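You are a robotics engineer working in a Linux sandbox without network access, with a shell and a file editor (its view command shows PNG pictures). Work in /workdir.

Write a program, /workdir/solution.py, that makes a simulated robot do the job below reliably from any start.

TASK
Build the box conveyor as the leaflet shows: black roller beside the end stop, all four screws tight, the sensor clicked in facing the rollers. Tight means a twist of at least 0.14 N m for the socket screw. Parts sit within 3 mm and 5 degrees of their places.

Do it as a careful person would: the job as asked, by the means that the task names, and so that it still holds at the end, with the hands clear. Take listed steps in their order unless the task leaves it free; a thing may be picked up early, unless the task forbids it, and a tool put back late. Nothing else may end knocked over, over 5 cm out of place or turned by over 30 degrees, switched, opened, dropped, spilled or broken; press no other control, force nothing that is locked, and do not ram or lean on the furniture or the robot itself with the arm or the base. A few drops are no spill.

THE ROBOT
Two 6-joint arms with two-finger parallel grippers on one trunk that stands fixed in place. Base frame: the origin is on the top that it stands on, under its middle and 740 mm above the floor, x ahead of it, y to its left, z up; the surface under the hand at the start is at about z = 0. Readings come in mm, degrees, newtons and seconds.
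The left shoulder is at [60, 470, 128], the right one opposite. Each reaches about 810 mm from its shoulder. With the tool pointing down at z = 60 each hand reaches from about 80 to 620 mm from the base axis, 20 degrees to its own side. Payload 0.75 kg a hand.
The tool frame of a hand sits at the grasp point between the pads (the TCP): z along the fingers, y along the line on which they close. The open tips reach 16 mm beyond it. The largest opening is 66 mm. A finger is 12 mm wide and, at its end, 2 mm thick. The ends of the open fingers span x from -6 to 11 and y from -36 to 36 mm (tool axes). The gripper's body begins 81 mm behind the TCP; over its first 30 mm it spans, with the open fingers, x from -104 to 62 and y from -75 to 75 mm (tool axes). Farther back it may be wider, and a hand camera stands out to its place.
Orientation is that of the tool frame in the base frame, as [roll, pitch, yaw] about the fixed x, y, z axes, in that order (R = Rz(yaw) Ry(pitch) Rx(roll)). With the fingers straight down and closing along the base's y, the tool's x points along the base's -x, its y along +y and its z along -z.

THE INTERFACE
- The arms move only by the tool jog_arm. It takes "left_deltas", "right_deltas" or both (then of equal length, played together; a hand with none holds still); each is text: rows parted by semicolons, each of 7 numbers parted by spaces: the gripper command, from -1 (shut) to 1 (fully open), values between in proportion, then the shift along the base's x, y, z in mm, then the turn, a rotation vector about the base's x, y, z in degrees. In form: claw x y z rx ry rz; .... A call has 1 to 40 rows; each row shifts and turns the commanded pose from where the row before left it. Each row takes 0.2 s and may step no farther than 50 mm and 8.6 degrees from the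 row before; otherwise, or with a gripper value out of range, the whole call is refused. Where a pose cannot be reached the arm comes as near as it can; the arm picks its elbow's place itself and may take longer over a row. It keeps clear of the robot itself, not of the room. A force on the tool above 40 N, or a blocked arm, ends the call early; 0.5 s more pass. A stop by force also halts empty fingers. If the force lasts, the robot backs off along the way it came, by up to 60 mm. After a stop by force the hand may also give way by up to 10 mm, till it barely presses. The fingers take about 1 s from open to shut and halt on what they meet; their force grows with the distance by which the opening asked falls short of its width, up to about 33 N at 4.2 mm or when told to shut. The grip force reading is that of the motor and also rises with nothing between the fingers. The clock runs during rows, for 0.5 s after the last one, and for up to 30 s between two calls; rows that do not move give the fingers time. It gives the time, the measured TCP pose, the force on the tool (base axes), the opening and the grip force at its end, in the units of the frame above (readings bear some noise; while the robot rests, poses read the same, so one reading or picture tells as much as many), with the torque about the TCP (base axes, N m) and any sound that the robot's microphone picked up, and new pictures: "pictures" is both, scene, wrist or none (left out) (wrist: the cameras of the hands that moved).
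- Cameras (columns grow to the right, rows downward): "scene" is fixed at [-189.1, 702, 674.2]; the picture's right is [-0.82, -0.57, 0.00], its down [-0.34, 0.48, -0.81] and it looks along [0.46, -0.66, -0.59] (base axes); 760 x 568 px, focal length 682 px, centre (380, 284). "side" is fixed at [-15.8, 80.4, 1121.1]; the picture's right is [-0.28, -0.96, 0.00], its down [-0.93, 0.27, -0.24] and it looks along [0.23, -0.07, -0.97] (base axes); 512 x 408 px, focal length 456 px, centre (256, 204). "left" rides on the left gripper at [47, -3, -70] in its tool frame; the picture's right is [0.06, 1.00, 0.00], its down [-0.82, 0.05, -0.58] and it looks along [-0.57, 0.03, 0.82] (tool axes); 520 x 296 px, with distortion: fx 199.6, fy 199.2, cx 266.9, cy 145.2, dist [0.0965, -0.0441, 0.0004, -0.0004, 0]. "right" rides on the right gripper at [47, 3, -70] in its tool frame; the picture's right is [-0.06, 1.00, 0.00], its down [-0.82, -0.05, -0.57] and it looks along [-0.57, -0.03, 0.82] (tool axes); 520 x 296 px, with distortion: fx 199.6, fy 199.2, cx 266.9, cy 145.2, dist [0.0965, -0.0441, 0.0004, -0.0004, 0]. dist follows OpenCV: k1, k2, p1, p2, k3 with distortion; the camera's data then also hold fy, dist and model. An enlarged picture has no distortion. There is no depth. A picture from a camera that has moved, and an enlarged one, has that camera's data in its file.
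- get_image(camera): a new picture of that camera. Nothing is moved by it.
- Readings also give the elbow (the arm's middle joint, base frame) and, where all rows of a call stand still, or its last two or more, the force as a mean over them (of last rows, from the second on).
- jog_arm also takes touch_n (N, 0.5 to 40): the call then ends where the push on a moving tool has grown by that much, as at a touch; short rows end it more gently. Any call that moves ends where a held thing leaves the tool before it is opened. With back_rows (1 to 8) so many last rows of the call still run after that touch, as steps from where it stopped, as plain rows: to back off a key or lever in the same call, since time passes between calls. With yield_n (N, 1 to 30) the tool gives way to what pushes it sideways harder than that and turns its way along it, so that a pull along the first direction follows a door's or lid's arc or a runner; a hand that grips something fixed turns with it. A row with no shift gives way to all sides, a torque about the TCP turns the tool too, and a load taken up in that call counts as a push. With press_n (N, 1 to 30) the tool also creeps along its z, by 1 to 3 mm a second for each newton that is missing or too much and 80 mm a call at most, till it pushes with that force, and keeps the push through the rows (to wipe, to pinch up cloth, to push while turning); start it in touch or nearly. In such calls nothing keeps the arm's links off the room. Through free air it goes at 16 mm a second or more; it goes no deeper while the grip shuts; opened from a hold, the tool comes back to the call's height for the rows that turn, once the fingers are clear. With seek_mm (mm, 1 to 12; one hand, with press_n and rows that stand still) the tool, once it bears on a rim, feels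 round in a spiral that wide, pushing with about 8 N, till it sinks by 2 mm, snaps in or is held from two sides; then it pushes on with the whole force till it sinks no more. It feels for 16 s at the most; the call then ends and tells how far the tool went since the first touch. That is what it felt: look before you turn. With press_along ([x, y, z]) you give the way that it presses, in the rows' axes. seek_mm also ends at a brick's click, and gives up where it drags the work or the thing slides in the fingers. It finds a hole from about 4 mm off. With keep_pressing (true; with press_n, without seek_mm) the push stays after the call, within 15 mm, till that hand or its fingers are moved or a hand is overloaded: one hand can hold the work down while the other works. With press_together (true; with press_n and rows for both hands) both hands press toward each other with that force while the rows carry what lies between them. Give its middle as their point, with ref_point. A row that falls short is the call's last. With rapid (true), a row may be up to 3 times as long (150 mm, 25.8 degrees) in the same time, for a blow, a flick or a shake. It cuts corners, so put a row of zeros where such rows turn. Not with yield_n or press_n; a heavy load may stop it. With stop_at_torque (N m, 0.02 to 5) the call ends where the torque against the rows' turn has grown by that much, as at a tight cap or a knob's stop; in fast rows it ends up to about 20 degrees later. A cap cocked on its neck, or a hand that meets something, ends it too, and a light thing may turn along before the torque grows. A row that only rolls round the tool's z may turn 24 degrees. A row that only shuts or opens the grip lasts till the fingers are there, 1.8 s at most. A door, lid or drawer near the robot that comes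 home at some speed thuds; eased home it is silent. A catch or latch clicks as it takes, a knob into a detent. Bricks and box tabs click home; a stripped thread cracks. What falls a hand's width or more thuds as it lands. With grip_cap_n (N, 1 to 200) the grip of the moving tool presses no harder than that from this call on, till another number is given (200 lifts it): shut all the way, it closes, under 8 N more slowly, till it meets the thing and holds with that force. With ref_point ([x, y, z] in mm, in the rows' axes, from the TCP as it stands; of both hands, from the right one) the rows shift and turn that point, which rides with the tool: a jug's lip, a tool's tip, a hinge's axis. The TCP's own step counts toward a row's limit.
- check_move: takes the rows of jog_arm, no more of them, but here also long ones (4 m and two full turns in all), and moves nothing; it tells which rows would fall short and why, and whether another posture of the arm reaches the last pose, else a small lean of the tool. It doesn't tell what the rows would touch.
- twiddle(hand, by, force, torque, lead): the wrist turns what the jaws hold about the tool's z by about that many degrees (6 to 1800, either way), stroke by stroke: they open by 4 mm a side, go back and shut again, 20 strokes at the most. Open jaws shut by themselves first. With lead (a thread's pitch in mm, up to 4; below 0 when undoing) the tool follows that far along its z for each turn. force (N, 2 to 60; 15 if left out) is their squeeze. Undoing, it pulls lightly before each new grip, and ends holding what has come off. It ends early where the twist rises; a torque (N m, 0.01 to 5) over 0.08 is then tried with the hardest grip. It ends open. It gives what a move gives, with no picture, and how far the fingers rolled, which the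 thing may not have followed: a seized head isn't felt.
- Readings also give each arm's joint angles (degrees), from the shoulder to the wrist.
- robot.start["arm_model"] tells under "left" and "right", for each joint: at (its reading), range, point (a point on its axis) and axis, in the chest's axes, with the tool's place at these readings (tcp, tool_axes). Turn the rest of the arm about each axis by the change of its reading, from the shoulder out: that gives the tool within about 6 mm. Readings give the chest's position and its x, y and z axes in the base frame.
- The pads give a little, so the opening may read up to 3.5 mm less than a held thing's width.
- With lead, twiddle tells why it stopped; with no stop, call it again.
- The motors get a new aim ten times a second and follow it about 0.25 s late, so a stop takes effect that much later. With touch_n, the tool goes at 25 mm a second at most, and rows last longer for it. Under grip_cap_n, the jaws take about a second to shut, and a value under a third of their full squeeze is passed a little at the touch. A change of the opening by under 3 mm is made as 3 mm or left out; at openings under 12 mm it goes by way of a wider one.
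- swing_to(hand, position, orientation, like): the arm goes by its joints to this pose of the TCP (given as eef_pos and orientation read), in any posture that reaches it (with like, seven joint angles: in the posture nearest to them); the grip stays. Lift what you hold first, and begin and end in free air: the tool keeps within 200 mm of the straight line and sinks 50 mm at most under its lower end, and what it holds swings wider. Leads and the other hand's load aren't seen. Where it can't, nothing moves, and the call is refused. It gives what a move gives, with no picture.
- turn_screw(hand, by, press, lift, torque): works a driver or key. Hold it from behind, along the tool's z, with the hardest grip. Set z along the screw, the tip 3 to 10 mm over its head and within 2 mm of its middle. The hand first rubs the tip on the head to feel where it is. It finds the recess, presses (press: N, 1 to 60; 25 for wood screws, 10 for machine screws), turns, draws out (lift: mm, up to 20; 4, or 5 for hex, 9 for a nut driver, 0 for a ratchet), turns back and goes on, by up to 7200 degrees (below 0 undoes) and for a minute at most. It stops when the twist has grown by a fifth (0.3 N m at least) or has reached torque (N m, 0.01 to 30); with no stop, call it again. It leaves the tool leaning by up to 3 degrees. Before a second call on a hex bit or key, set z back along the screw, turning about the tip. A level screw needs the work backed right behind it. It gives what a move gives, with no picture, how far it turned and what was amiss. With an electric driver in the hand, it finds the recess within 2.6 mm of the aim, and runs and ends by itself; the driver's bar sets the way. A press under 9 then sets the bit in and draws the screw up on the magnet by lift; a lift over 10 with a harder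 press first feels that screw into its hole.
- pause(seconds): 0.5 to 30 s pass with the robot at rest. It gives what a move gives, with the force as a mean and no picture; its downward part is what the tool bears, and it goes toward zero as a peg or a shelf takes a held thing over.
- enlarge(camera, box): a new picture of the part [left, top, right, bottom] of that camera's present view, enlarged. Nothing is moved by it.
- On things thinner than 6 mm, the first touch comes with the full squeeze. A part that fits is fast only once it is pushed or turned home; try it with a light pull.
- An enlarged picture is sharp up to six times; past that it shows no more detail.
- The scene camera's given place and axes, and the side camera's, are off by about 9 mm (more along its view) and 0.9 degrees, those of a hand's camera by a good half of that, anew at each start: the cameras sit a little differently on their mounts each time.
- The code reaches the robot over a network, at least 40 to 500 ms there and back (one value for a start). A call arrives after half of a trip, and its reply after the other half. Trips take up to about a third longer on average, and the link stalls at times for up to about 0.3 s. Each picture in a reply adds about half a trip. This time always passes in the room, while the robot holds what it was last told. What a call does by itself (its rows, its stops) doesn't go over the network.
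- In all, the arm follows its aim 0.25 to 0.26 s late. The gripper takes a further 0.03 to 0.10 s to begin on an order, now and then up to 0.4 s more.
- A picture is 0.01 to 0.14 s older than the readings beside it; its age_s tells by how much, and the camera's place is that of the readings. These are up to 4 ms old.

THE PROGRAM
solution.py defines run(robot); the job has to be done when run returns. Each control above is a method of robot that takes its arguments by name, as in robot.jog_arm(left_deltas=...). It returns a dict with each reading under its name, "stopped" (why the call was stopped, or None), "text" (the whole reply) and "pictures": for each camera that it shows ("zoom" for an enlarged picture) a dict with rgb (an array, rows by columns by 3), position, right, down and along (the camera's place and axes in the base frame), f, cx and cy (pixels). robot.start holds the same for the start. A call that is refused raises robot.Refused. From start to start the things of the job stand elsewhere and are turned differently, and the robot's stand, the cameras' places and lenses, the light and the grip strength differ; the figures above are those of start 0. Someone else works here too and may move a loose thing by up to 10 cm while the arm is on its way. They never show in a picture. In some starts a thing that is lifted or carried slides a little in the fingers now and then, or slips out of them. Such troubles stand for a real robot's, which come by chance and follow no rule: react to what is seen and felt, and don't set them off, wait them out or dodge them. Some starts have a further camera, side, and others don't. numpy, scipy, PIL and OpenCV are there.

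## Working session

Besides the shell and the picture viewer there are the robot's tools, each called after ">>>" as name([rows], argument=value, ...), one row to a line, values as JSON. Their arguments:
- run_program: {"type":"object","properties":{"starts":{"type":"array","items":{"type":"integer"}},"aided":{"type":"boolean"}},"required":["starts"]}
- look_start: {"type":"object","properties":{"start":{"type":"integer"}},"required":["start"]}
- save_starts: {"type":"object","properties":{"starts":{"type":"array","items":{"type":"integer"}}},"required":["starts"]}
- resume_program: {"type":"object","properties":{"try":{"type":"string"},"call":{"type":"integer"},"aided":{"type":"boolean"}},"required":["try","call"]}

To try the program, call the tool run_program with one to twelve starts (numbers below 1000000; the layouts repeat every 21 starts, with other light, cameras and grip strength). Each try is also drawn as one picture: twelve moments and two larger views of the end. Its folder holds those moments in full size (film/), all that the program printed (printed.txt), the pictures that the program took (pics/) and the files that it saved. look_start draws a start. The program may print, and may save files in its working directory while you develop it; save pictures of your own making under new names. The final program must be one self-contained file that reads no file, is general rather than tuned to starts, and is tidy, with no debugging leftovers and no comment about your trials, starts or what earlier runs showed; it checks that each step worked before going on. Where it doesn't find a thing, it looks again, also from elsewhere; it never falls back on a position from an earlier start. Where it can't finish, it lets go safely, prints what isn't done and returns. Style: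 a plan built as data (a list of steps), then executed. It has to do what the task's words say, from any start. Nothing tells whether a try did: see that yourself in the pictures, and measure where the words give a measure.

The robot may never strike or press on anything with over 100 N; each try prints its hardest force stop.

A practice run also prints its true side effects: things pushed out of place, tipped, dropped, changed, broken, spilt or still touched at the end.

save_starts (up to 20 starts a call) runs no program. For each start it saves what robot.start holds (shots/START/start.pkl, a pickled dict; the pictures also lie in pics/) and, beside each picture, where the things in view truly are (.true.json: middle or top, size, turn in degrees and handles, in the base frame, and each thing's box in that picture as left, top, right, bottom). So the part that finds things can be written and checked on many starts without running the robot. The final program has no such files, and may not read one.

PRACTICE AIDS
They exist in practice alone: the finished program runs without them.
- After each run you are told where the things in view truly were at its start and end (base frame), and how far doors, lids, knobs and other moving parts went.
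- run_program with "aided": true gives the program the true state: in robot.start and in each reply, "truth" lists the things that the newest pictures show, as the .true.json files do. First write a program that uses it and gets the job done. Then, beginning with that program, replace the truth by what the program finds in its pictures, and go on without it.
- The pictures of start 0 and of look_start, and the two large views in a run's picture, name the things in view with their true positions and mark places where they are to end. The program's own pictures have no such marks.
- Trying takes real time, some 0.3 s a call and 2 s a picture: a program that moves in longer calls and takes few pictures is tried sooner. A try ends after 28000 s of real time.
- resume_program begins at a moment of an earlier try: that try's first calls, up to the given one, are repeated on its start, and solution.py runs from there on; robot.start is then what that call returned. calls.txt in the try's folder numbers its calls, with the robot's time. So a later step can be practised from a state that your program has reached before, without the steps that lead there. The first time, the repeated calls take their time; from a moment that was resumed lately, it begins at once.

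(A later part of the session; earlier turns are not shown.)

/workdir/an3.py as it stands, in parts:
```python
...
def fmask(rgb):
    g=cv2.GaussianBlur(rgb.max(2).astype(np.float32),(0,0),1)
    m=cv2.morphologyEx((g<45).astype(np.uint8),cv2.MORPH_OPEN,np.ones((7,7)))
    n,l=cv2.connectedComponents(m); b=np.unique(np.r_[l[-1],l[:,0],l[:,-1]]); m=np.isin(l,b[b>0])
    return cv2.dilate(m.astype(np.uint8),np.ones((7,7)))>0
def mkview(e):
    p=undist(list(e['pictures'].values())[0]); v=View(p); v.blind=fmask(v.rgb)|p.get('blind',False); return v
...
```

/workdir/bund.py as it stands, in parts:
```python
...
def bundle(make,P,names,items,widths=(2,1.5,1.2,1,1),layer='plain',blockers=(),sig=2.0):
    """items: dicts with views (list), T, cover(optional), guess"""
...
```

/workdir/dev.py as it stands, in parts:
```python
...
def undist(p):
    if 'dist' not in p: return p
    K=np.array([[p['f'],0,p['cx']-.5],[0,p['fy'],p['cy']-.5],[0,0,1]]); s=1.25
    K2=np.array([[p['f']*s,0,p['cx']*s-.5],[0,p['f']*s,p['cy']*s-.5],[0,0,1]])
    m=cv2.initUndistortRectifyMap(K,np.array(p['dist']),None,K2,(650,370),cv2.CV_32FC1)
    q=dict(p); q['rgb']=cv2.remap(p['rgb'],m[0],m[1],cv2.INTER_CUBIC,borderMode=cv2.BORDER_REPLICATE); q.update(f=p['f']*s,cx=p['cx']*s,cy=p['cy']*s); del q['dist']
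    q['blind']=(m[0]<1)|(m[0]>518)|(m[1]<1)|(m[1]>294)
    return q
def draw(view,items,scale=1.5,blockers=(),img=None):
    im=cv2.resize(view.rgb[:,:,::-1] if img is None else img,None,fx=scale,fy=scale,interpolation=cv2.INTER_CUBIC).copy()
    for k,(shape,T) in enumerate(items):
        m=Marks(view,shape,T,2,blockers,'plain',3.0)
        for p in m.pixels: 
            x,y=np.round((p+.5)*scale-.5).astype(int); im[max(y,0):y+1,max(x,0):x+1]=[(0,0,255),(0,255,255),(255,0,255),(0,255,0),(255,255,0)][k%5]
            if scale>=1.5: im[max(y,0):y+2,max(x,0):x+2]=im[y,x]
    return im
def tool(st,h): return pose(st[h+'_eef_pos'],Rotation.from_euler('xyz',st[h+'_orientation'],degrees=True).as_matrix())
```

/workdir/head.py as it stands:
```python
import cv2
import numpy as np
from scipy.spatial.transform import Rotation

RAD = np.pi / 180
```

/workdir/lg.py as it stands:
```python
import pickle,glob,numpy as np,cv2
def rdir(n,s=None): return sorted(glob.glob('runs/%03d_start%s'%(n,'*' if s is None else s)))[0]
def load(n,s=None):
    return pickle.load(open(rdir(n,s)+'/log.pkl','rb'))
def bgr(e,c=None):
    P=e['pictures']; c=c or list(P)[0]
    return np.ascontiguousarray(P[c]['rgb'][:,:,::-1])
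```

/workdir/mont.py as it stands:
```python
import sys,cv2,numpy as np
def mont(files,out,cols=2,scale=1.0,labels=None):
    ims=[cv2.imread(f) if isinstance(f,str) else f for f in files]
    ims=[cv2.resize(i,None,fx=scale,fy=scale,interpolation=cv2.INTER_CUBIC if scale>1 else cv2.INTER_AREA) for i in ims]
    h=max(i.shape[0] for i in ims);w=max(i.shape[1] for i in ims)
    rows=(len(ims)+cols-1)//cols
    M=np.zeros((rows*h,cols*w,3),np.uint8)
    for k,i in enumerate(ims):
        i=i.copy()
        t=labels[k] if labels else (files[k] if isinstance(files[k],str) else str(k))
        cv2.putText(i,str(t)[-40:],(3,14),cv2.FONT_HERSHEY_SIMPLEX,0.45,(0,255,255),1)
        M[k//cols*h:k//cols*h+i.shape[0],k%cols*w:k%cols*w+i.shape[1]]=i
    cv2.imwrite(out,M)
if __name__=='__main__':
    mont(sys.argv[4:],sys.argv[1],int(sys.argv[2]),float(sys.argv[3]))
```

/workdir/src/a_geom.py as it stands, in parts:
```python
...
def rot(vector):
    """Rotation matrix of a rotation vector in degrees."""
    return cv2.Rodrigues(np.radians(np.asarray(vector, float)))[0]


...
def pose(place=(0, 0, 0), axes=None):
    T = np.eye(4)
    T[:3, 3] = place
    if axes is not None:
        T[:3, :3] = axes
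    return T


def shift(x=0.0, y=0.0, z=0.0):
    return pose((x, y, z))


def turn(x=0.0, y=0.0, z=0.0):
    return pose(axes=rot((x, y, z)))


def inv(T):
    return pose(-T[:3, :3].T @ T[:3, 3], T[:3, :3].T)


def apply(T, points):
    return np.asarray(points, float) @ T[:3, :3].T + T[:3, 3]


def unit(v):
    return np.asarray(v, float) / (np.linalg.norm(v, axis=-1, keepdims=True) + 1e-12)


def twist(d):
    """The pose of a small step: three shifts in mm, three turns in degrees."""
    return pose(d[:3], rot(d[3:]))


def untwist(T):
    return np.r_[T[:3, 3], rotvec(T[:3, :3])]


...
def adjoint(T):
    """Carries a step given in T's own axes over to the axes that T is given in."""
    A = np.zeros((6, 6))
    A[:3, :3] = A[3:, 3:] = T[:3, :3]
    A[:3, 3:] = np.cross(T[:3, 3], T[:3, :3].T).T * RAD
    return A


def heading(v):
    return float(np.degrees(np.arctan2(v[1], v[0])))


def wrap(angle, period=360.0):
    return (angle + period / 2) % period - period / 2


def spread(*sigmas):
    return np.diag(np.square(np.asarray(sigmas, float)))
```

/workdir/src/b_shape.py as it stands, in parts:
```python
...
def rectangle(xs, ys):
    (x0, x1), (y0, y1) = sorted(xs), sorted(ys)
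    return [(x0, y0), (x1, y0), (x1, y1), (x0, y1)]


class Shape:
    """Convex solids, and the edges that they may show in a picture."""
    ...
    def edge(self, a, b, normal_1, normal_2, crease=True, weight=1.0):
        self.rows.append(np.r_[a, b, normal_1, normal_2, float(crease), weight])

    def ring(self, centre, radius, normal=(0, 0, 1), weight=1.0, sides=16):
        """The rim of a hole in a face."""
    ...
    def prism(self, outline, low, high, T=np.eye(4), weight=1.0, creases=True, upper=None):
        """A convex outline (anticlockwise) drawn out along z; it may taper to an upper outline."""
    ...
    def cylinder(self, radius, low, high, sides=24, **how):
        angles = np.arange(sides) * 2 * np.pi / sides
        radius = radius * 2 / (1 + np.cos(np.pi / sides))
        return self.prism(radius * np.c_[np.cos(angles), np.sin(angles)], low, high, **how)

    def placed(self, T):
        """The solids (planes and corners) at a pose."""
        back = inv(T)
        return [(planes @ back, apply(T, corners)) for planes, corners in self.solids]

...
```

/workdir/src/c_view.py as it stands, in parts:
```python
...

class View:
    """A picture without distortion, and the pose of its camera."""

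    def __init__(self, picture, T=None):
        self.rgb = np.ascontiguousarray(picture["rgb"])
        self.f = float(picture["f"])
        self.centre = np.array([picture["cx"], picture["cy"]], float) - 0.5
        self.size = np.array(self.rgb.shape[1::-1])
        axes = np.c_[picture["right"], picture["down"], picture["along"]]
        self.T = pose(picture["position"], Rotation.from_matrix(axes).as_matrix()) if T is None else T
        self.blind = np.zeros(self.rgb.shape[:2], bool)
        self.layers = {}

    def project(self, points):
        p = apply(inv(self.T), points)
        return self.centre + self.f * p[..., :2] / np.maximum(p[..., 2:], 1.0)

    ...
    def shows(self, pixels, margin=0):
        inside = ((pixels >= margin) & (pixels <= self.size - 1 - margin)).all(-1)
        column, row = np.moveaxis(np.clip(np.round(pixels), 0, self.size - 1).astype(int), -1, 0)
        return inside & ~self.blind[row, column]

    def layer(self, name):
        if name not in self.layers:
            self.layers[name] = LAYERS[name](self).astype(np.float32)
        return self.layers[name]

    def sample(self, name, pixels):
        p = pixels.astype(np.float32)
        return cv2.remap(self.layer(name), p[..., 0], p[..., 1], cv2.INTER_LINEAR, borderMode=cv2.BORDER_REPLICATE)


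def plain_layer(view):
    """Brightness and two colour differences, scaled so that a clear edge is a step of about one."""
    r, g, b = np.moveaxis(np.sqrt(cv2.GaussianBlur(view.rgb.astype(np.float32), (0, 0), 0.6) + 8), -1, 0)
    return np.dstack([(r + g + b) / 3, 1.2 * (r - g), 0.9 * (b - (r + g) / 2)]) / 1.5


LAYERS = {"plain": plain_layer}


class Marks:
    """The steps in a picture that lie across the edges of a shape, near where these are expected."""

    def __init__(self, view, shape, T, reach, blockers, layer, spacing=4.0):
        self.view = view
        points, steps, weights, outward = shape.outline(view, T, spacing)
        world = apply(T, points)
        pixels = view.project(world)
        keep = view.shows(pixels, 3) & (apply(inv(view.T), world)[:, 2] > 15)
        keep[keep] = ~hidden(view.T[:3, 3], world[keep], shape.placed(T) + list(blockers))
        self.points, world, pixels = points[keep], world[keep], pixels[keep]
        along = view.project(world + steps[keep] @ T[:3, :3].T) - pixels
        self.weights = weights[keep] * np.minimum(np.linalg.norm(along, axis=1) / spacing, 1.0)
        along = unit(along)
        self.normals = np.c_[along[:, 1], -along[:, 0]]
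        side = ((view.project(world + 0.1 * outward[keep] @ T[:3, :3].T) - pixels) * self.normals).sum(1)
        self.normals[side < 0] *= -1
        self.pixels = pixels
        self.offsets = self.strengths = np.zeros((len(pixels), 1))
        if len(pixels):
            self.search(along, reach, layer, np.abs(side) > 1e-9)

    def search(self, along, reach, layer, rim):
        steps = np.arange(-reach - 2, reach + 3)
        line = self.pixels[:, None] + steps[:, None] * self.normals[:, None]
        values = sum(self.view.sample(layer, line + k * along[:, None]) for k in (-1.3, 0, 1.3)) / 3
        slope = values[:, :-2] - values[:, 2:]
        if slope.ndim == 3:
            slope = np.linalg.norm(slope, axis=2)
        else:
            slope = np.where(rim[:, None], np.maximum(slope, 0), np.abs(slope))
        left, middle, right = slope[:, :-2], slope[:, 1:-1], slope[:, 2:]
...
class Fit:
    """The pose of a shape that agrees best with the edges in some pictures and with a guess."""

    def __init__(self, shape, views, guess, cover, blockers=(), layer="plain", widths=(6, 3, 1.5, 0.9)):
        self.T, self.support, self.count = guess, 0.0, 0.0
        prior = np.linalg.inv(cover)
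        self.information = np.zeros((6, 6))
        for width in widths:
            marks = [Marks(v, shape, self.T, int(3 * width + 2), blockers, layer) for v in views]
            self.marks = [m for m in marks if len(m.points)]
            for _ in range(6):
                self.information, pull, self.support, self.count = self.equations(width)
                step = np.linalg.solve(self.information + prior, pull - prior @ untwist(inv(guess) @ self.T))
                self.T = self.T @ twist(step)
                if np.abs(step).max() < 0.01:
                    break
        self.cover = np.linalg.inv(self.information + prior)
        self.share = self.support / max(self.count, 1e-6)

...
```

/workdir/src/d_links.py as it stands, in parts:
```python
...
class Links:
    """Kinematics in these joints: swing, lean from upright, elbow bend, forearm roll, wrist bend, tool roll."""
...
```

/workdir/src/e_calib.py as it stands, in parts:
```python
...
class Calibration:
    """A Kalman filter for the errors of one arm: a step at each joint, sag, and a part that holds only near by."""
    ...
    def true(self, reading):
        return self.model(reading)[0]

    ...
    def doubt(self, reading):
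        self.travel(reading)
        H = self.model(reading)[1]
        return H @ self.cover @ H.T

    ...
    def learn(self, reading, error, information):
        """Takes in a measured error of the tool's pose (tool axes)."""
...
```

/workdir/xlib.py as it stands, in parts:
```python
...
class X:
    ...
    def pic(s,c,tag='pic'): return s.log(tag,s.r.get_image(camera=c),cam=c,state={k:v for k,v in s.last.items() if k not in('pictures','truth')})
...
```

View /workdir/v/a.png

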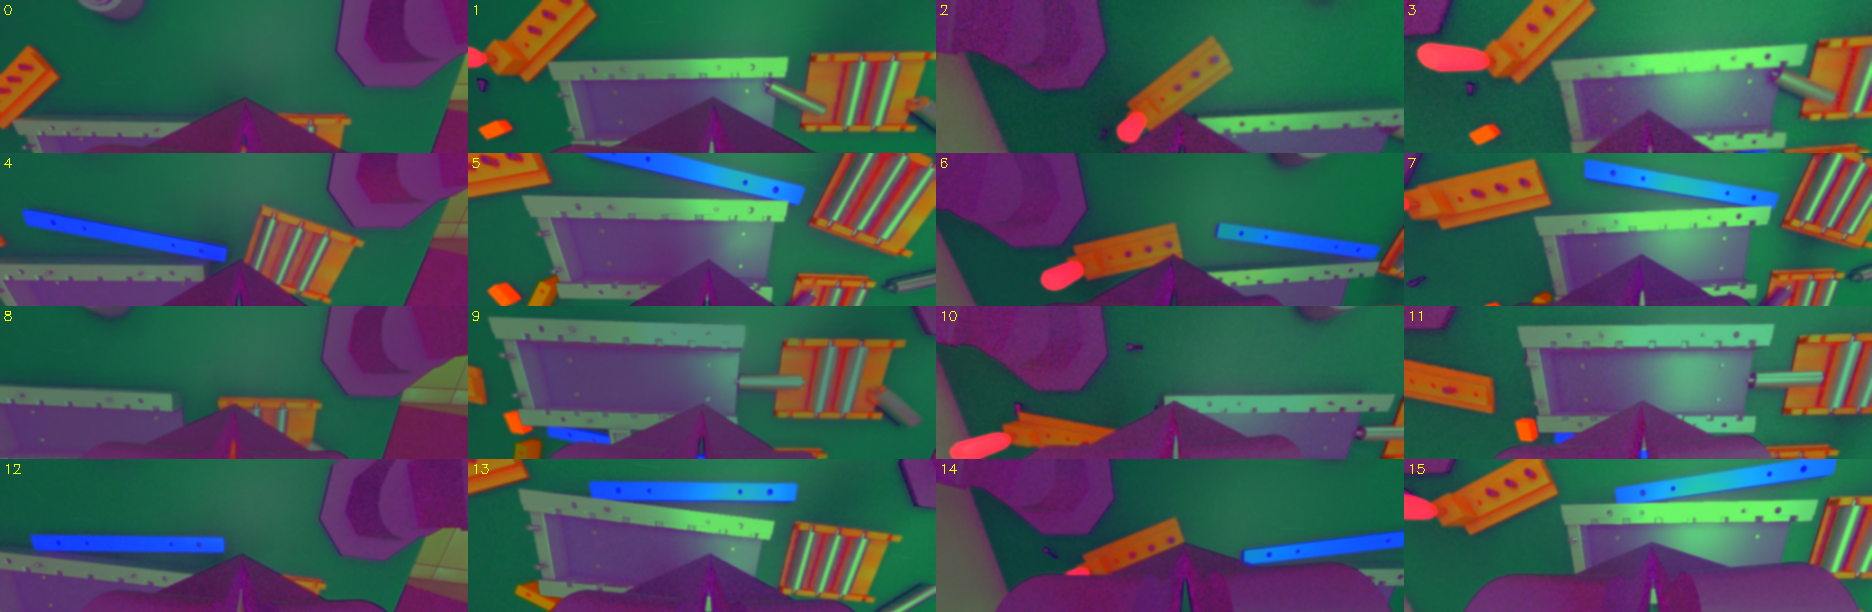

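```bash
cd /workdir && python3 - <<'EOF'
s=open('src/c_view.py').read()
a=s.index("def plain_layer"); b=s.index("class Marks")
s=s[:a]+'''def plain_layer(view):
    """Brightness and two colour differences, scaled so that a clear edge is a step of about one."""
    r, g, b = np.moveaxis(np.sqrt(cv2.GaussianBlur(view.rgb, (0, 0), 0.6) + 8), -1, 0)
    return np.dstack([(r + g + b) / 3, 1.2 * (r - g), 0.9 * (b - (r + g) / 2)]) / 1.5


def dark_layer(view):
    return -np.sqrt(np.minimum(cv2.GaussianBlur(view.rgb.mean(2), (0, 0), 0.7), 100) + 4) / 1.1


def hues_layer(view):
    return cv2.cvtColor(cv2.GaussianBlur(view.rgb, (0, 0), 0.8) + 6, cv2.COLOR_RGB2HSV)


def ramp(values, low, high):
    return np.clip((values - low) / (high - low), 0, 1)


def tint(hue, width, paleness):
    """A layer that is 1 where the picture has this hue."""
    def layer(view):
        h, s, _ = np.moveaxis(view.layer("hues"), -1, 0)
        return ramp(np.abs(wrap(h - hue)), 1.3 * width, 0.7 * width) * ramp(s, 0.7 * paleness, 1.3 * paleness)
    return layer


def grey_layer(view):
    _, s, v = np.moveaxis(view.layer("hues"), -1, 0)
    return ramp(s, 0.3, 0.16) * (1 - view.layer("table")) * ramp(v, 45, 65)


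def black_layer(view):
    v = view.layer("hues")[..., 2]
    return ramp(v, 75, 45) * (1 - view.layer("table")) * (1 - view.layer("wood")) * (1 - view.layer("blue"))


LAYERS = {"plain": plain_layer, "dark": dark_layer, "hues": hues_layer, "grey": grey_layer, "black": black_layer,
          "table": tint(145, 45, 0.11), "blue": tint(220, 25, 0.3), "yellow": tint(47, 9, 0.5), "wood": tint(30, 14, 0.3),
          "orange": tint(18, 7, 0.5), "red": tint(0, 9, 0.5)}
TABLE_COLOUR = np.array([89.0, 115.0, 99.0])


def white_balance(pictures):
    """Gains that give the table top its proper green."""
    rgb = np.vstack([cv2.blur(p["rgb"], (3, 3)).reshape(-1, 3) for p in pictures]).astype(float)
    r, g, b = rgb.T
    green = (g > 1.12 * r + 3) & (g > 0.98 * b) & (g > 35)
    return TABLE_COLOUR / np.median(rgb[green], 0) if green.sum() > 500 else np.ones(3)


'''+s[b:]
s=s.replace('''    def __init__(self, picture, T=None):
        self.rgb = np.ascontiguousarray(picture["rgb"])
''','''    def __init__(self, picture, T=None, gains=1.0):
        self.rgb = (picture["rgb"] * gains).astype(np.float32)
''')
s=s.replace('''        axes = np.c_[picture["right"], picture["down"], picture["along"]]
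        self.T = pose(picture["position"], Rotation.from_matrix(axes).as_matrix()) if T is None else T
''','''        self.T = camera_pose(picture) if T is None else T
''')
s=s.replace('''class View:''','''def camera_pose(picture):
    axes = np.c_[picture["right"], picture["down"], picture["along"]]
    return pose(picture["position"], Rotation.from_matrix(axes).as_matrix())


class View:''')
s=s.replace('''    def layer(self, name):''','''    def silhouette(self, solids, grow=0):
        mask = np.zeros(self.blind.shape, np.uint8)
        back = inv(self.T)
        for _, corners in solids:
            depth = apply(back, corners)[:, 2]
            ahead, behind = corners[depth > 8], corners[depth <= 8]
            part = (depth[depth > 8, None] - 8) / (depth[depth > 8, None] - depth[depth <= 8])
            cut = ahead[:, None] + part[..., None] * (behind - ahead[:, None])
            if len(ahead):
                pixels = np.round(self.project(np.vstack([ahead, cut.reshape(-1, 3)])) * 4).astype(np.int32)
                cv2.fillConvexPoly(mask, cv2.convexHull(pixels), 1, shift=2)
        return cv2.dilate(mask, disc(grow)) > 0

    def layer(self, name):''')
s=s.replace('''def camera_pose''','''def disc(radius):
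    return cv2.getStructuringElement(cv2.MORPH_ELLIPSE, (2 * int(radius) + 1,) * 2)


def camera_pose''')
open('src/c_view.py','w').write(s)
s=open('dev.py').read()
s=s.replace("cv2.resize(view.rgb[:,:,::-1] if img is None else img,","cv2.resize(np.clip(view.rgb[:,:,::-1],0,255).astype(np.uint8) if img is None else img,")
open('dev.py','w').write(s)
EOF
cat > src/f_parts.py <<'EOF'
# ---------------------------------------------------------------- the kit
# The frame's x runs towards the end stop, its y towards the sensor socket; its origin lies between the four screws.

FP = dict(H=50, VO=82, VI=53.9, VB=61.8, U0=-177.8, U1=199.8, NW=4.4, NC=6.2, ND=14, CH=2.2, EH=39.6, E0=180.2, SU=25, SV=96, SA=17, SB=15,
          SI=12.5, SJ=10.5, SH=56, SD=10, HV=68.85, HR=4.25, FZ=5.6, PR=2.9, PH=8.5, ER=3.9, EP=17, EU=190, BZ=7.5)


def frame_shape(P):
    g = type('g', (), P); s = Shape(); X, Y, Z = np.eye(3)
    for k in (1, -1):
        s.box((g.U0, g.U1), (k*g.VI, k*g.VO), (0, g.H-g.ND), weight=0); s.box((g.U0, g.U1), (k*g.VB, k*g.VO), (0, g.H), weight=0)
        s.edge((g.U0, k*g.VO, g.H), (g.U1, k*g.VO, g.H), Z, k*Y)
        s.edge((g.U0, k*g.VO, 0), (g.U1, k*g.VO, 0), -Z, k*Y, weight=.2)
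        s.edge((g.U0, k*g.VI, g.FZ), (g.E0, k*g.VI, g.FZ), Z, -k*Y, weight=.2)
        for u, n in ((g.U0, -X), (g.U1, X)):
            s.edge((u, k*g.VO, g.H), (u, k*g.VI, g.H), Z, n); s.edge((u, k*g.VO, 0), (u, k*g.VO, g.H), n, k*Y, weight=.5)
        s.edge((g.U0, k*g.VI, g.FZ), (g.U0, k*g.VI, g.H), -X, -k*Y, weight=.5)
        us = np.arange(-150, 151, 50.)
        for a, b, ca, cb in zip(np.r_[g.U0, us], np.r_[us, g.U1], [0]+[1]*7, [1]*7+[0]):
            s.box((a+ca*g.NC, b-cb*g.NC), (k*g.VI, k*g.VB), (0, g.H), weight=0); s.box((a+ca*g.NW, b-cb*g.NW), (k*g.VI, k*g.VB), (0, g.H-g.CH), weight=0)
            s.edge((a+ca*g.NC, k*g.VI, g.H), (b-cb*g.NC, k*g.VI, g.H), Z, -k*Y)
        for u in us:
            for m in (1, -1):
                n = unit((-m, 0, 1))
                s.edge((u+m*g.NC, k*g.VI, g.H), (u+m*g.NC, k*g.VB, g.H), Z, n)
                s.edge((u+m*g.NW, k*g.VI, g.H-g.CH), (u+m*g.NW, k*g.VB, g.H-g.CH), n, -m*X)
                s.edge((u+m*g.NW, k*g.VI, g.H-g.CH), (u+m*g.NW, k*g.VI, g.H-g.ND), -k*Y, -m*X)
            s.edge((u-g.NW, k*g.VI, g.H-g.ND), (u+g.NW, k*g.VI, g.H-g.ND), Z, -k*Y)
            s.edge((u-g.NC, k*g.VB, g.H), (u+g.NC, k*g.VB, g.H), Z, -k*Y)
        for m in (1, -1):
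            s.ring((m*125, k*g.HV, g.H), g.HR)
            s.ring((m*125, k*30, g.BZ), 4, weight=.5)
            s.cylinder(g.PR, g.H, g.H+g.PH, 12, T=shift(m*75, k*g.HV), creases=False)
        s.cylinder(g.ER, g.EH, g.EH+g.EP, 12, T=shift(g.EU, k*30), creases=False)
    s.box((g.E0, g.U1), (-g.VI, g.VI), (0, g.EH), weight=0)
    s.edge((g.E0, -g.VI, g.EH), (g.E0, g.VI, g.EH), Z, -X); s.edge((g.U1, -g.VI, g.EH), (g.U1, g.VI, g.EH), Z, X)
    s.edge((g.U0, -g.VI, g.FZ), (g.U0, g.VI, g.FZ), Z, -X, weight=.5)
    s.box((g.SU-g.SA, g.SU+g.SA), (g.SV-g.SB, g.SV+g.SB), (0, g.SH))
    c = [(g.SU+a*g.SI, g.SV+b*g.SJ, g.SH) for a, b in ((1, 1), (-1, 1), (-1, -1), (1, -1), (1, 1))]
    for a, b in zip(c, c[1:]): s.edge(a, b, Z, Z)
    return s


def finger_shape(gap):
    shape = Shape()
    for side in (1, -1):
        root, tip = (side * (gap / 2 + np.array(ys)) for ys in ((3.4, 18.6), (0.35, 2.0)))
        shape.prism(rectangle((-16, 18.1), root), -31, 16, upper=rectangle((-2.6, 7.5), tip), creases=False)
        shape.prism(rectangle((-27, 29), side * (gap / 2 + np.array([3.5, 25]))), -48, -31, upper=rectangle((-18, 20), root), weight=0)
        shape.box((-27, 29), side * (gap / 2 + np.array([3.5, 25])), (-80, -48), weight=0)
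    return shape
EOF
cat > src/g_eye.py <<'EOF'
# ---------------------------------------------------------------- a hand's camera


class Eye:
    """Turns a hand camera's pictures into views whose poses are corrected for the errors of arm and mount."""

    def __init__(self, calibration, mount):
        self.calibration = calibration
        self.nominal = self.mount = mount
        self.gains = np.ones(3)

    def tune(self, pictures, gap):
        """Finds the colour cast, and the camera's true place from where the open fingers appear."""
        self.gains = white_balance(pictures)
        views = [View(p, self.nominal, self.gains) for p in pictures]
        A = adjoint(self.nominal)
        cover = A @ spread(4, 4, 4, 0.35, 0.35, 0.35) @ A.T
        wide = [v for v in views if v.f < 300]
        for view in wide:
            view.blind[200:] = True
        starts = [self.nominal @ shift(x, y) @ inv(self.nominal) for x, y in ((0, 0), (6, 0), (-6, 0), (0, 6), (0, -6))]
        fits = [Fit(finger_shape(gap), wide, T, 2 * cover, layer="dark", widths=(12, 6, 3, 1.5)) for T in starts]
        fit = Fit(finger_shape(gap), views, np.eye(4), cover, layer="dark", widths=(3, 2, 1.2), start=max(fits, key=lambda f: f.support).T)
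        self.mount = inv(fit.T) @ self.nominal
        return fit.share

    def view(self, picture, gap):
        view = View(picture, self.mount, self.gains)
        view.fingers = view.silhouette(finger_shape(gap).placed(np.eye(4)), 1.5 + view.f / 150)
        view.blind = view.fingers.copy()
        view.reading = camera_pose(picture) @ inv(self.nominal)
        self.correct([view])
        return view

    def correct(self, views):
        for view in views:
            view.tool = self.calibration.true(view.reading)
            view.T = view.tool @ self.mount

    def align(self, views, shape, T, blockers=(), start=None):
        """Improves the calibration from views, taken at one pose, of a shape that stands at T."""
        self.correct(views)
        A = adjoint(inv(T) @ views[0].tool)
        cover = 2 * A @ self.calibration.doubt(views[0].reading) @ A.T
        blur = np.sqrt(np.trace(cover[:3, :3])) * min(v.f for v in views) / 250
        widths = [w for w in (12, 7, 4) if w < 2.5 * blur] + [2.5, 1.5, 1.0]
        fit = Fit(shape, views, T, cover, blockers, widths=widths, start=start)
        if fit.share > 0.45 and fit.support > 25:
            self.calibration.learn(views[0].reading, untwist(inv(views[0].tool) @ T @ inv(fit.T) @ views[0].tool), A.T @ fit.information @ A)
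            self.correct(views)
        return fit


class Chart:
    """A colour layer of several views, laid out on a level plane."""

    def __init__(self, views, layer, z, box, cell):
        xs, ys = np.arange(box[0], box[1], cell), np.arange(box[2], box[3], cell)
        self.cell = cell
        self.points = np.stack(np.meshgrid(xs, ys, [z], indexing="ij"), -1)[:, :, 0]
        total, weights = np.zeros(self.points.shape[:2]), np.zeros(self.points.shape[:2])
        for view in views:
            pixels, rays = view.project(self.points), self.points - view.T[:3, 3]
            weight = view.shows(pixels, 1) * (rays @ view.T[:3, 2] > 20) * (300 / np.linalg.norm(rays, axis=-1)) ** 4
            total += weight * view.sample(layer, pixels)
            weights += weight
        self.seen = weights > 0.02
        self.values = total / np.maximum(weights, 1e-9) * self.seen

    def matches(self, length, width, border, least, most):
        """Poses of the rectangles of this size that are most filled with the colour, and most free of it around."""
        reach = int((np.hypot(length, width) / 2 + border) / self.cell) + 1
        x, y = np.mgrid[-reach:reach + 1, -reach:reach + 1] * self.cell
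        signed = ((2 * self.values - 1) * self.seen).astype(np.float32)
        best, yaws = np.full(signed.shape, -1.0), np.zeros(signed.shape)
        for yaw in np.arange(0, 180, np.clip(800 / length, 3, 20)):
            c, s = np.cos(yaw * RAD), np.sin(yaw * RAD)
            out = np.maximum(np.abs(x * c + y * s) - length / 2, np.abs(y * c - x * s) - width / 2)
            inside, around = ramp(out, self.cell / 2, -self.cell / 2), (out > self.cell / 2) & (out < border)
            score = cv2.filter2D(signed, -1, 0.65 * inside / inside.sum() - 0.35 * around / around.sum(), borderType=cv2.BORDER_CONSTANT)
            yaws[score > best] = yaw
            best = np.maximum(best, score)
        found = []
        while len(found) < most and best.max() > least:
            at = np.unravel_index(best.argmax(), best.shape)
            found.append(pose(self.points[at], rot((0, 0, yaws[at]))))
            local = np.abs(apply(inv(found[-1]), self.points))
            best[(local[..., 0] < 0.6 * length) & (local[..., 1] < 0.8 * width)] = -1
        return found
EOF
python3 - <<'EOF'
s=open('/workdir/src/c_view.py').read()
s=s.replace('''widths=(6, 3, 1.5, 0.9)):
        self.T, self.support, self.count = guess, 0.0, 0.0''','''widths=(6, 3, 1.5, 0.9), start=None):
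        self.T, self.support, self.count = guess if start is None else start, 0.0, 0.0''')
open('/workdir/src/c_view.py','w').write(s)
EOF
cat > off.py <<'EOF'
from dev import *
FRAME=frame_shape(FP); H=FP['H']
def sight_frame(views):
    best=None
    for T in Chart(views,'grey',H,(60,560,-450,450),4).matches(378,164,20,-1,1):
        for flip in (0,180):
            for du in (-20,0,20):
                G=T@turn(z=flip)@shift(du-11,0,-H)
                f=Fit(FRAME,views,G,spread(15,15,12,3,3,3),widths=(12,7,4,2.5))
                if best is None or f.support>best.support: best=f
    return best
def setup(n,st,shape=None):
    L=load(n,st); eyes={}; V={}; F=None
    for h in('left','right'):
        K=Links(L[0]['arm_model'][h],np.array(L[0]['chest position']))
        eye=eyes[h]=Eye(Calibration(K),inv(tool(L[0],h))@camera_pose(L[0]['pictures'][h]))
        E=[e for e in L if e.get('cam')==h]; gap=lambda e:e['state'][h+'_finger_gap']; pic=lambda e:undist(list(e['pictures'].values())[0])
        sh=eye.tune([pic(e) for e in E if gap(e)>65][:8],66)
        V[h]=[]
        for e in E:
            v=eye.view(pic(e),gap(e)); v.e=e; v.blind|=pic(e).get('blind',False); V[h].append(v)
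        vs=[v for v in V[h] if v.e['tag'] in('survey','first')]; vs=[vs[0],vs[1],vs[-1]]
        f=sight_frame(vs)
        if F is None: F=shift(*f.T[:2,3])@turn(z=heading(f.T[:3,0]))
        f2=eye.align(vs[-1:],FRAME,F,start=f.T); out=[]
        for rep in (0,):
          for v in V[h]:
            if v.f<300 and (v.e['tag']!='fing' or gap(v.e)>65):
                g=eye.align([v],FRAME,F); v.fit=g
                if g.count>40: out.append('%.2f'%g.share)
        eye.correct(V[h])
        print(st,h,'fing %.2f'%sh,untwist(f.T),'%.2f %.2f |'%(f.share,f2.share),' '.join(out))
    return L,eyes,V,F
if __name__=='__main__':
    D={}
    for st in (0,1,6,7,11,15,17,19):
        t=time.time(); L,eyes,V,F=setup(8,st)
        D[st]=(F,{h:(eyes[h].mount,eyes[h].gains,eyes[h].calibration.x,eyes[h].calibration.cover) for h in eyes})
    print(time.time()-t); pickle.dump(D,open('cal8.pkl','wb'))
    mont([draw(v,[(FRAME,F)],1) for h in V for v in V[h] if v.e['tag'] in('first','survey')],'v/a.png',3)
EOF
python3 off.py
```

```text
0 left fing 0.88 [272.49 -64.99  -9.23   2.95  -1.67 -89.49] 0.88 0.85 | 0.83 0.84 0.83 0.83 0.85 0.84 0.85 0.81
0 right fing 0.87 [272.38 -80.41  -8.51  -1.12  -4.99 -89.98] 0.88 0.85 | 0.86 0.84 0.81 0.83 0.82 0.82 0.85 0.34 0.52 0.84 0.59 0.83 0.75
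1 left fing 0.87 [327.44   3.65  -7.21   5.26   1.19 -86.55] 0.80 0.85 | 0.82 0.81 0.85 0.83 0.84 0.83 0.85 0.81
1 right fing 0.85 [304.94  -9.75   2.76   0.49   0.89 -90.47] 0.87 0.83 | 0.80 0.78 0.80 0.76 0.70 0.81 0.83 0.33 0.37 0.45
6 left fing 0.88 [270.   -55.03  -7.39   3.14   1.55 -88.03] 0.84 0.84 | 0.82 0.81 0.82 0.82 0.87 0.83 0.84
6 right fing 0.86 [240.89 -73.28   4.54  -3.25   1.78 -92.  ] 0.84 0.83 | 0.82 0.82 0.79 0.80 0.78 0.80 0.83 0.80 0.52 0.81 0.81 0.78
7 left fing 0.88 [300.94  -1.56   9.07   3.45   3.31 -87.55] 0.80 0.86 | 0.81 0.84 0.84 0.82 0.86 0.83 0.86 0.87 0.35
7 right fing 0.87 [312.43 -34.77  -6.83  -1.15  -2.62 -90.43] 0.84 0.85 | 0.84 0.85 0.84 0.84 0.84 0.85 0.86 0.83 0.84 0.83 0.83
11 left fing 0.88 [269.29 -56.36  -7.6    2.89   0.46 -88.83] 0.86 0.84 | 0.84 0.80 0.82 0.82 0.87 0.83 0.84 0.79
11 right fing 0.83 [264.72 -49.74   6.27  -2.48   3.69 -93.53] 0.78 0.85 | 0.85 0.84 0.83 0.84 0.79 0.80 0.85 0.44 0.62 0.58 0.80
15 left fing 0.85 [308.29  -7.37   0.33   1.64   1.34 -88.59] 0.88 0.86 | 0.83 0.83 0.85 0.83 0.87 0.85 0.86 0.82
15 right fing 0.83 [298.77 -24.72   4.11  -1.16  10.75  89.5 ] 0.72 0.24 | 0.71 0.73 0.50 0.52 0.65 0.80 0.52 0.83 0.35
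17 left fing 0.88 [295.61   2.02   3.28   9.11  -2.54  89.64] 0.67 0.56 | 0.71 0.38 0.65 0.59 0.61 0.71 0.60 0.36
17 right fing 0.83 [311.81   0.26   3.63   3.24  -1.39 -92.1 ] 0.89 0.31 | 0.80 0.69 0.45 0.49 0.60 0.83 0.67 0.31 0.59
19 left fing 0.87 [305.12  45.86   3.13   2.32   1.71 -87.46] 0.84 0.86 | 0.84 0.68 0.83 0.82 0.84 0.85 0.86 0.79 0.76
19 right fing 0.87 [313.02  16.83  -5.23  -2.88  -3.54 -91.07] 0.87 0.86 | 0.85 0.84 0.81 0.82 0.81 0.84 0.86 0.85 0.86 0.84 0.86
2.5677313804626465
```

```bash
cd /workdir && python3 - <<'EOF'
s=open('off.py').read()
a=s.index("def sight_frame"); b=s.index("def setup")
s=s[:a]+'''def sight_frame(views):
    T=Chart(views,'grey',H,(60,560,-450,450),4).matches(378,164,20,-1,1)[0]
    rng=np.random.default_rng(0); sg=np.array([18,10,10,2.5,2.5,2])
    starts=[T@turn(z=180*k)@shift(-11,0,-H)@twist(rng.normal(size=6)*sg*(k>1)) for k in range(24)]
    return max((Fit(FRAME,views,G,spread(*1.5*sg),widths=(12,7,4,2.5)) for G in starts),key=lambda f:f.support)
'''+s[b:]
open('off.py','w').write(s)
EOF
python3 off.py | cut -c1-150
cat > t.py <<'EOF'
from off import *
from bund import bundle
items=[]
for st in (0,1,6,7,11,15,17,19):
    L,eyes,V,F=setup(8,st)
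    for h in V:
        for v in V[h]:
            if hasattr(v,'fit') and v.fit.share>.75 and v.fit.count>150: items.append(dict(views=[v],T=F,guess=F,cover=spread(1,1,1,.3,.3,.3)))
for st in (23,44):
    L=load(6,st); C=pickle.load(open('cal%d.pkl'%st,'rb'))
    import an3
    for c in C:
        if c['share']<.68 or c['tag']=='stair': continue
        vs=[an3.mkview(L[c['i']])]; i=c['i']+1
        while L[i]['tag']=='czoom': vs.append(an3.mkview(L[i])); i+=1
        T=Fit(FRAME,vs[:1],c['T']@shift(z=4),spread(1,1,1,.5,.5,.5),widths=(4,2,1.5)).T
        if len(vs)>1: items.append(dict(views=vs[1:],T=Fit(FRAME,vs,T,spread(1,1,1,.5,.5,.5),widths=(4,2,1.5)).T,k=1.5))
        if c['i']%3==0: items.append(dict(views=vs[:1],T=T))
L=load(4); Z=[View(e['pictures']['zoom']) for e in L if e['tag']=='zoom']
items.append(dict(views=Z[11:15],T=Fit(FRAME,Z[11:15],twist(np.array([277.38,-60.68,16.9,.38,-.2,-89.11])),spread(3,3,3,1,1,1)).T,k=1.5))
print(len(items)); P=dict(FP); names=[k for k in P if k not in('H','SD')]
for k in range(3): P=bundle(frame_shape,P,names,items,widths=(2,1.5,1.2,1.2) if k==0 else (1,)*4)
S=frame_shape(P); pickle.dump(P,open('fp.pkl','wb'))
mont([draw(v,[(S,it['T'])],1.2)[:355,:624] for it in items if 'k' in it for v in it['views']][:9],'v/a.png',3)
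EOF
sed -i 's/g=cv2.GaussianBlur(rgb.max(2).astype(np.float32)/g=cv2.GaussianBlur(rgb.max(2).astype(np.float32)/' an3.py; python3 t.py | grep -v fing
```

```text
0 left fing 0.88 [272.42 -65.26  -9.41   2.93  -1.59 -89.47] 0.87 0.85 | 0.83 0.84 0.83 0.83 0.85 0.83 0.85 0.81
0 right fing 0.87 [272.39 -80.41  -8.51  -1.14  -5.01 -89.98] 0.88 0.85 | 0.86 0.84 0.81 0.83 0.81 0.82 0.85 0.34 0.52 0.84 0.59 0.83 0.75
1 left fing 0.87 [327.42   3.66  -7.2    5.38   1.06 -86.52] 0.80 0.85 | 0.82 0.80 0.85 0.82 0.85 0.83 0.85 0.81
1 right fing 0.85 [304.97  -9.75   2.75   0.52   0.86 -90.47] 0.87 0.83 | 0.80 0.79 0.80 0.76 0.70 0.81 0.83 0.33 0.37 0.47
6 left fing 0.88 [269.95 -55.07  -7.61   3.06   1.56 -88.04] 0.84 0.84 | 0.82 0.81 0.82 0.83 0.87 0.83 0.84
6 right fing 0.86 [240.86 -73.3    4.51  -3.29   1.83 -92.  ] 0.84 0.83 | 0.82 0.82 0.79 0.80 0.78 0.80 0.83 0.80 0.52 0.81 0.81 0.79
7 left fing 0.88 [300.79  -1.49   9.07   3.06   3.16 -87.56] 0.80 0.86 | 0.81 0.84 0.84 0.82 0.86 0.83 0.86 0.87 0.35
7 right fing 0.87 [312.99 -35.34  -8.87  -1.6   -3.1  -90.58] 0.86 0.85 | 0.84 0.85 0.84 0.84 0.84 0.85 0.86 0.83 0.84 0.83 0.83
11 left fing 0.88 [268.83 -56.62  -6.94   2.8    1.19 -88.7 ] 0.85 0.84 | 0.84 0.80 0.82 0.82 0.87 0.83 0.84 0.79
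11 right fing 0.83 [264.45 -49.6    6.83  -2.87   3.87 -93.52] 0.78 0.85 | 0.85 0.83 0.83 0.84 0.79 0.80 0.85 0.43 0.55 0.53 0.62
15 left fing 0.85 [308.17  -7.29   0.51   1.6    1.43 -88.58] 0.88 0.86 | 0.83 0.83 0.85 0.83 0.87 0.85 0.86 0.82
15 right fing 0.83 [297.89 -25.68   0.26  -1.85  12.82  89.29] 0.71 0.23 | 0.72 0.73 0.50 0.51 0.69 0.80 0.56 0.84 0.32
17 left fing 0.88 [295.45 -11.52  -4.25  10.46  -1.99  89.73] 0.66 0.55 | 0.72 0.39 0.66 0.62 0.62 0.70 0.60 0.34
17 right fing 0.83 [311.84   0.22   3.61   3.3   -1.37 -92.1 ] 0.89 0.53 | 0.41 0.27 0.29 0.50 0.34 0.26 0.47 0.35 0.30
19 left fing 0.87 [304.97  45.75   3.36   2.24   1.83 -87.48] 0.84 0.86 | 0.84 0.69 0.83 0.82 0.84 0.84 0.86 0.79 0.76
19 right fing 0.87 [312.93  16.86  -5.16  -2.96  -3.44 -91.09] 0.87 0.86 | 0.85 0.84 0.81 0.82 0.82 0.84 0.86 0.85 0.86 0.84 0.86
5.734551668167114
140
share 0.844 VO=82.10 VI=53.92 VB=61.82 U0=-177.83 U1=199.91 NW=4.37 NC=6.21 ND=13.96 CH=1.97 EH=39.80 E0=180.27 SU=24.97 SV=97.94 SA=18.01 SB=15.81 SI=12.49 SJ=10.82 SH=55.78 HV=68.88 HR=4.23 FZ=5.71 PR=2.78 PH=8.28 ER=3.68 EP=16.80 EU=190.10 BZ=7.43
share 0.832 VO=82.09 VI=53.90 VB=61.84 U0=-177.81 U1=199.94 NW=4.37 NC=6.23 ND=14.00 CH=1.99 EH=39.69 E0=180.25 SU=25.00 SV=98.04 SA=18.02 SB=15.86 SI=12.40 SJ=10.92 SH=55.70 HV=68.86 HR=4.21 FZ=5.68 PR=2.84 PH=8.26 ER=3.74 EP=16.96 EU=190.11 BZ=7.56
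share 0.832 VO=82.08 VI=53.90 VB=61.84 U0=-177.81 U1=199.94 NW=4.37 NC=6.23 ND=14.01 CH=1.99 EH=39.69 E0=180.25 SU=25.00 SV=98.05 SA=18.02 SB=15.86 SI=12.39 SJ=10.94 SH=55.71 HV=68.86 HR=4.21 FZ=5.68 PR=2.84 PH=8.27 ER=3.74 EP=16.97 EU=190.11 BZ=7.57
```

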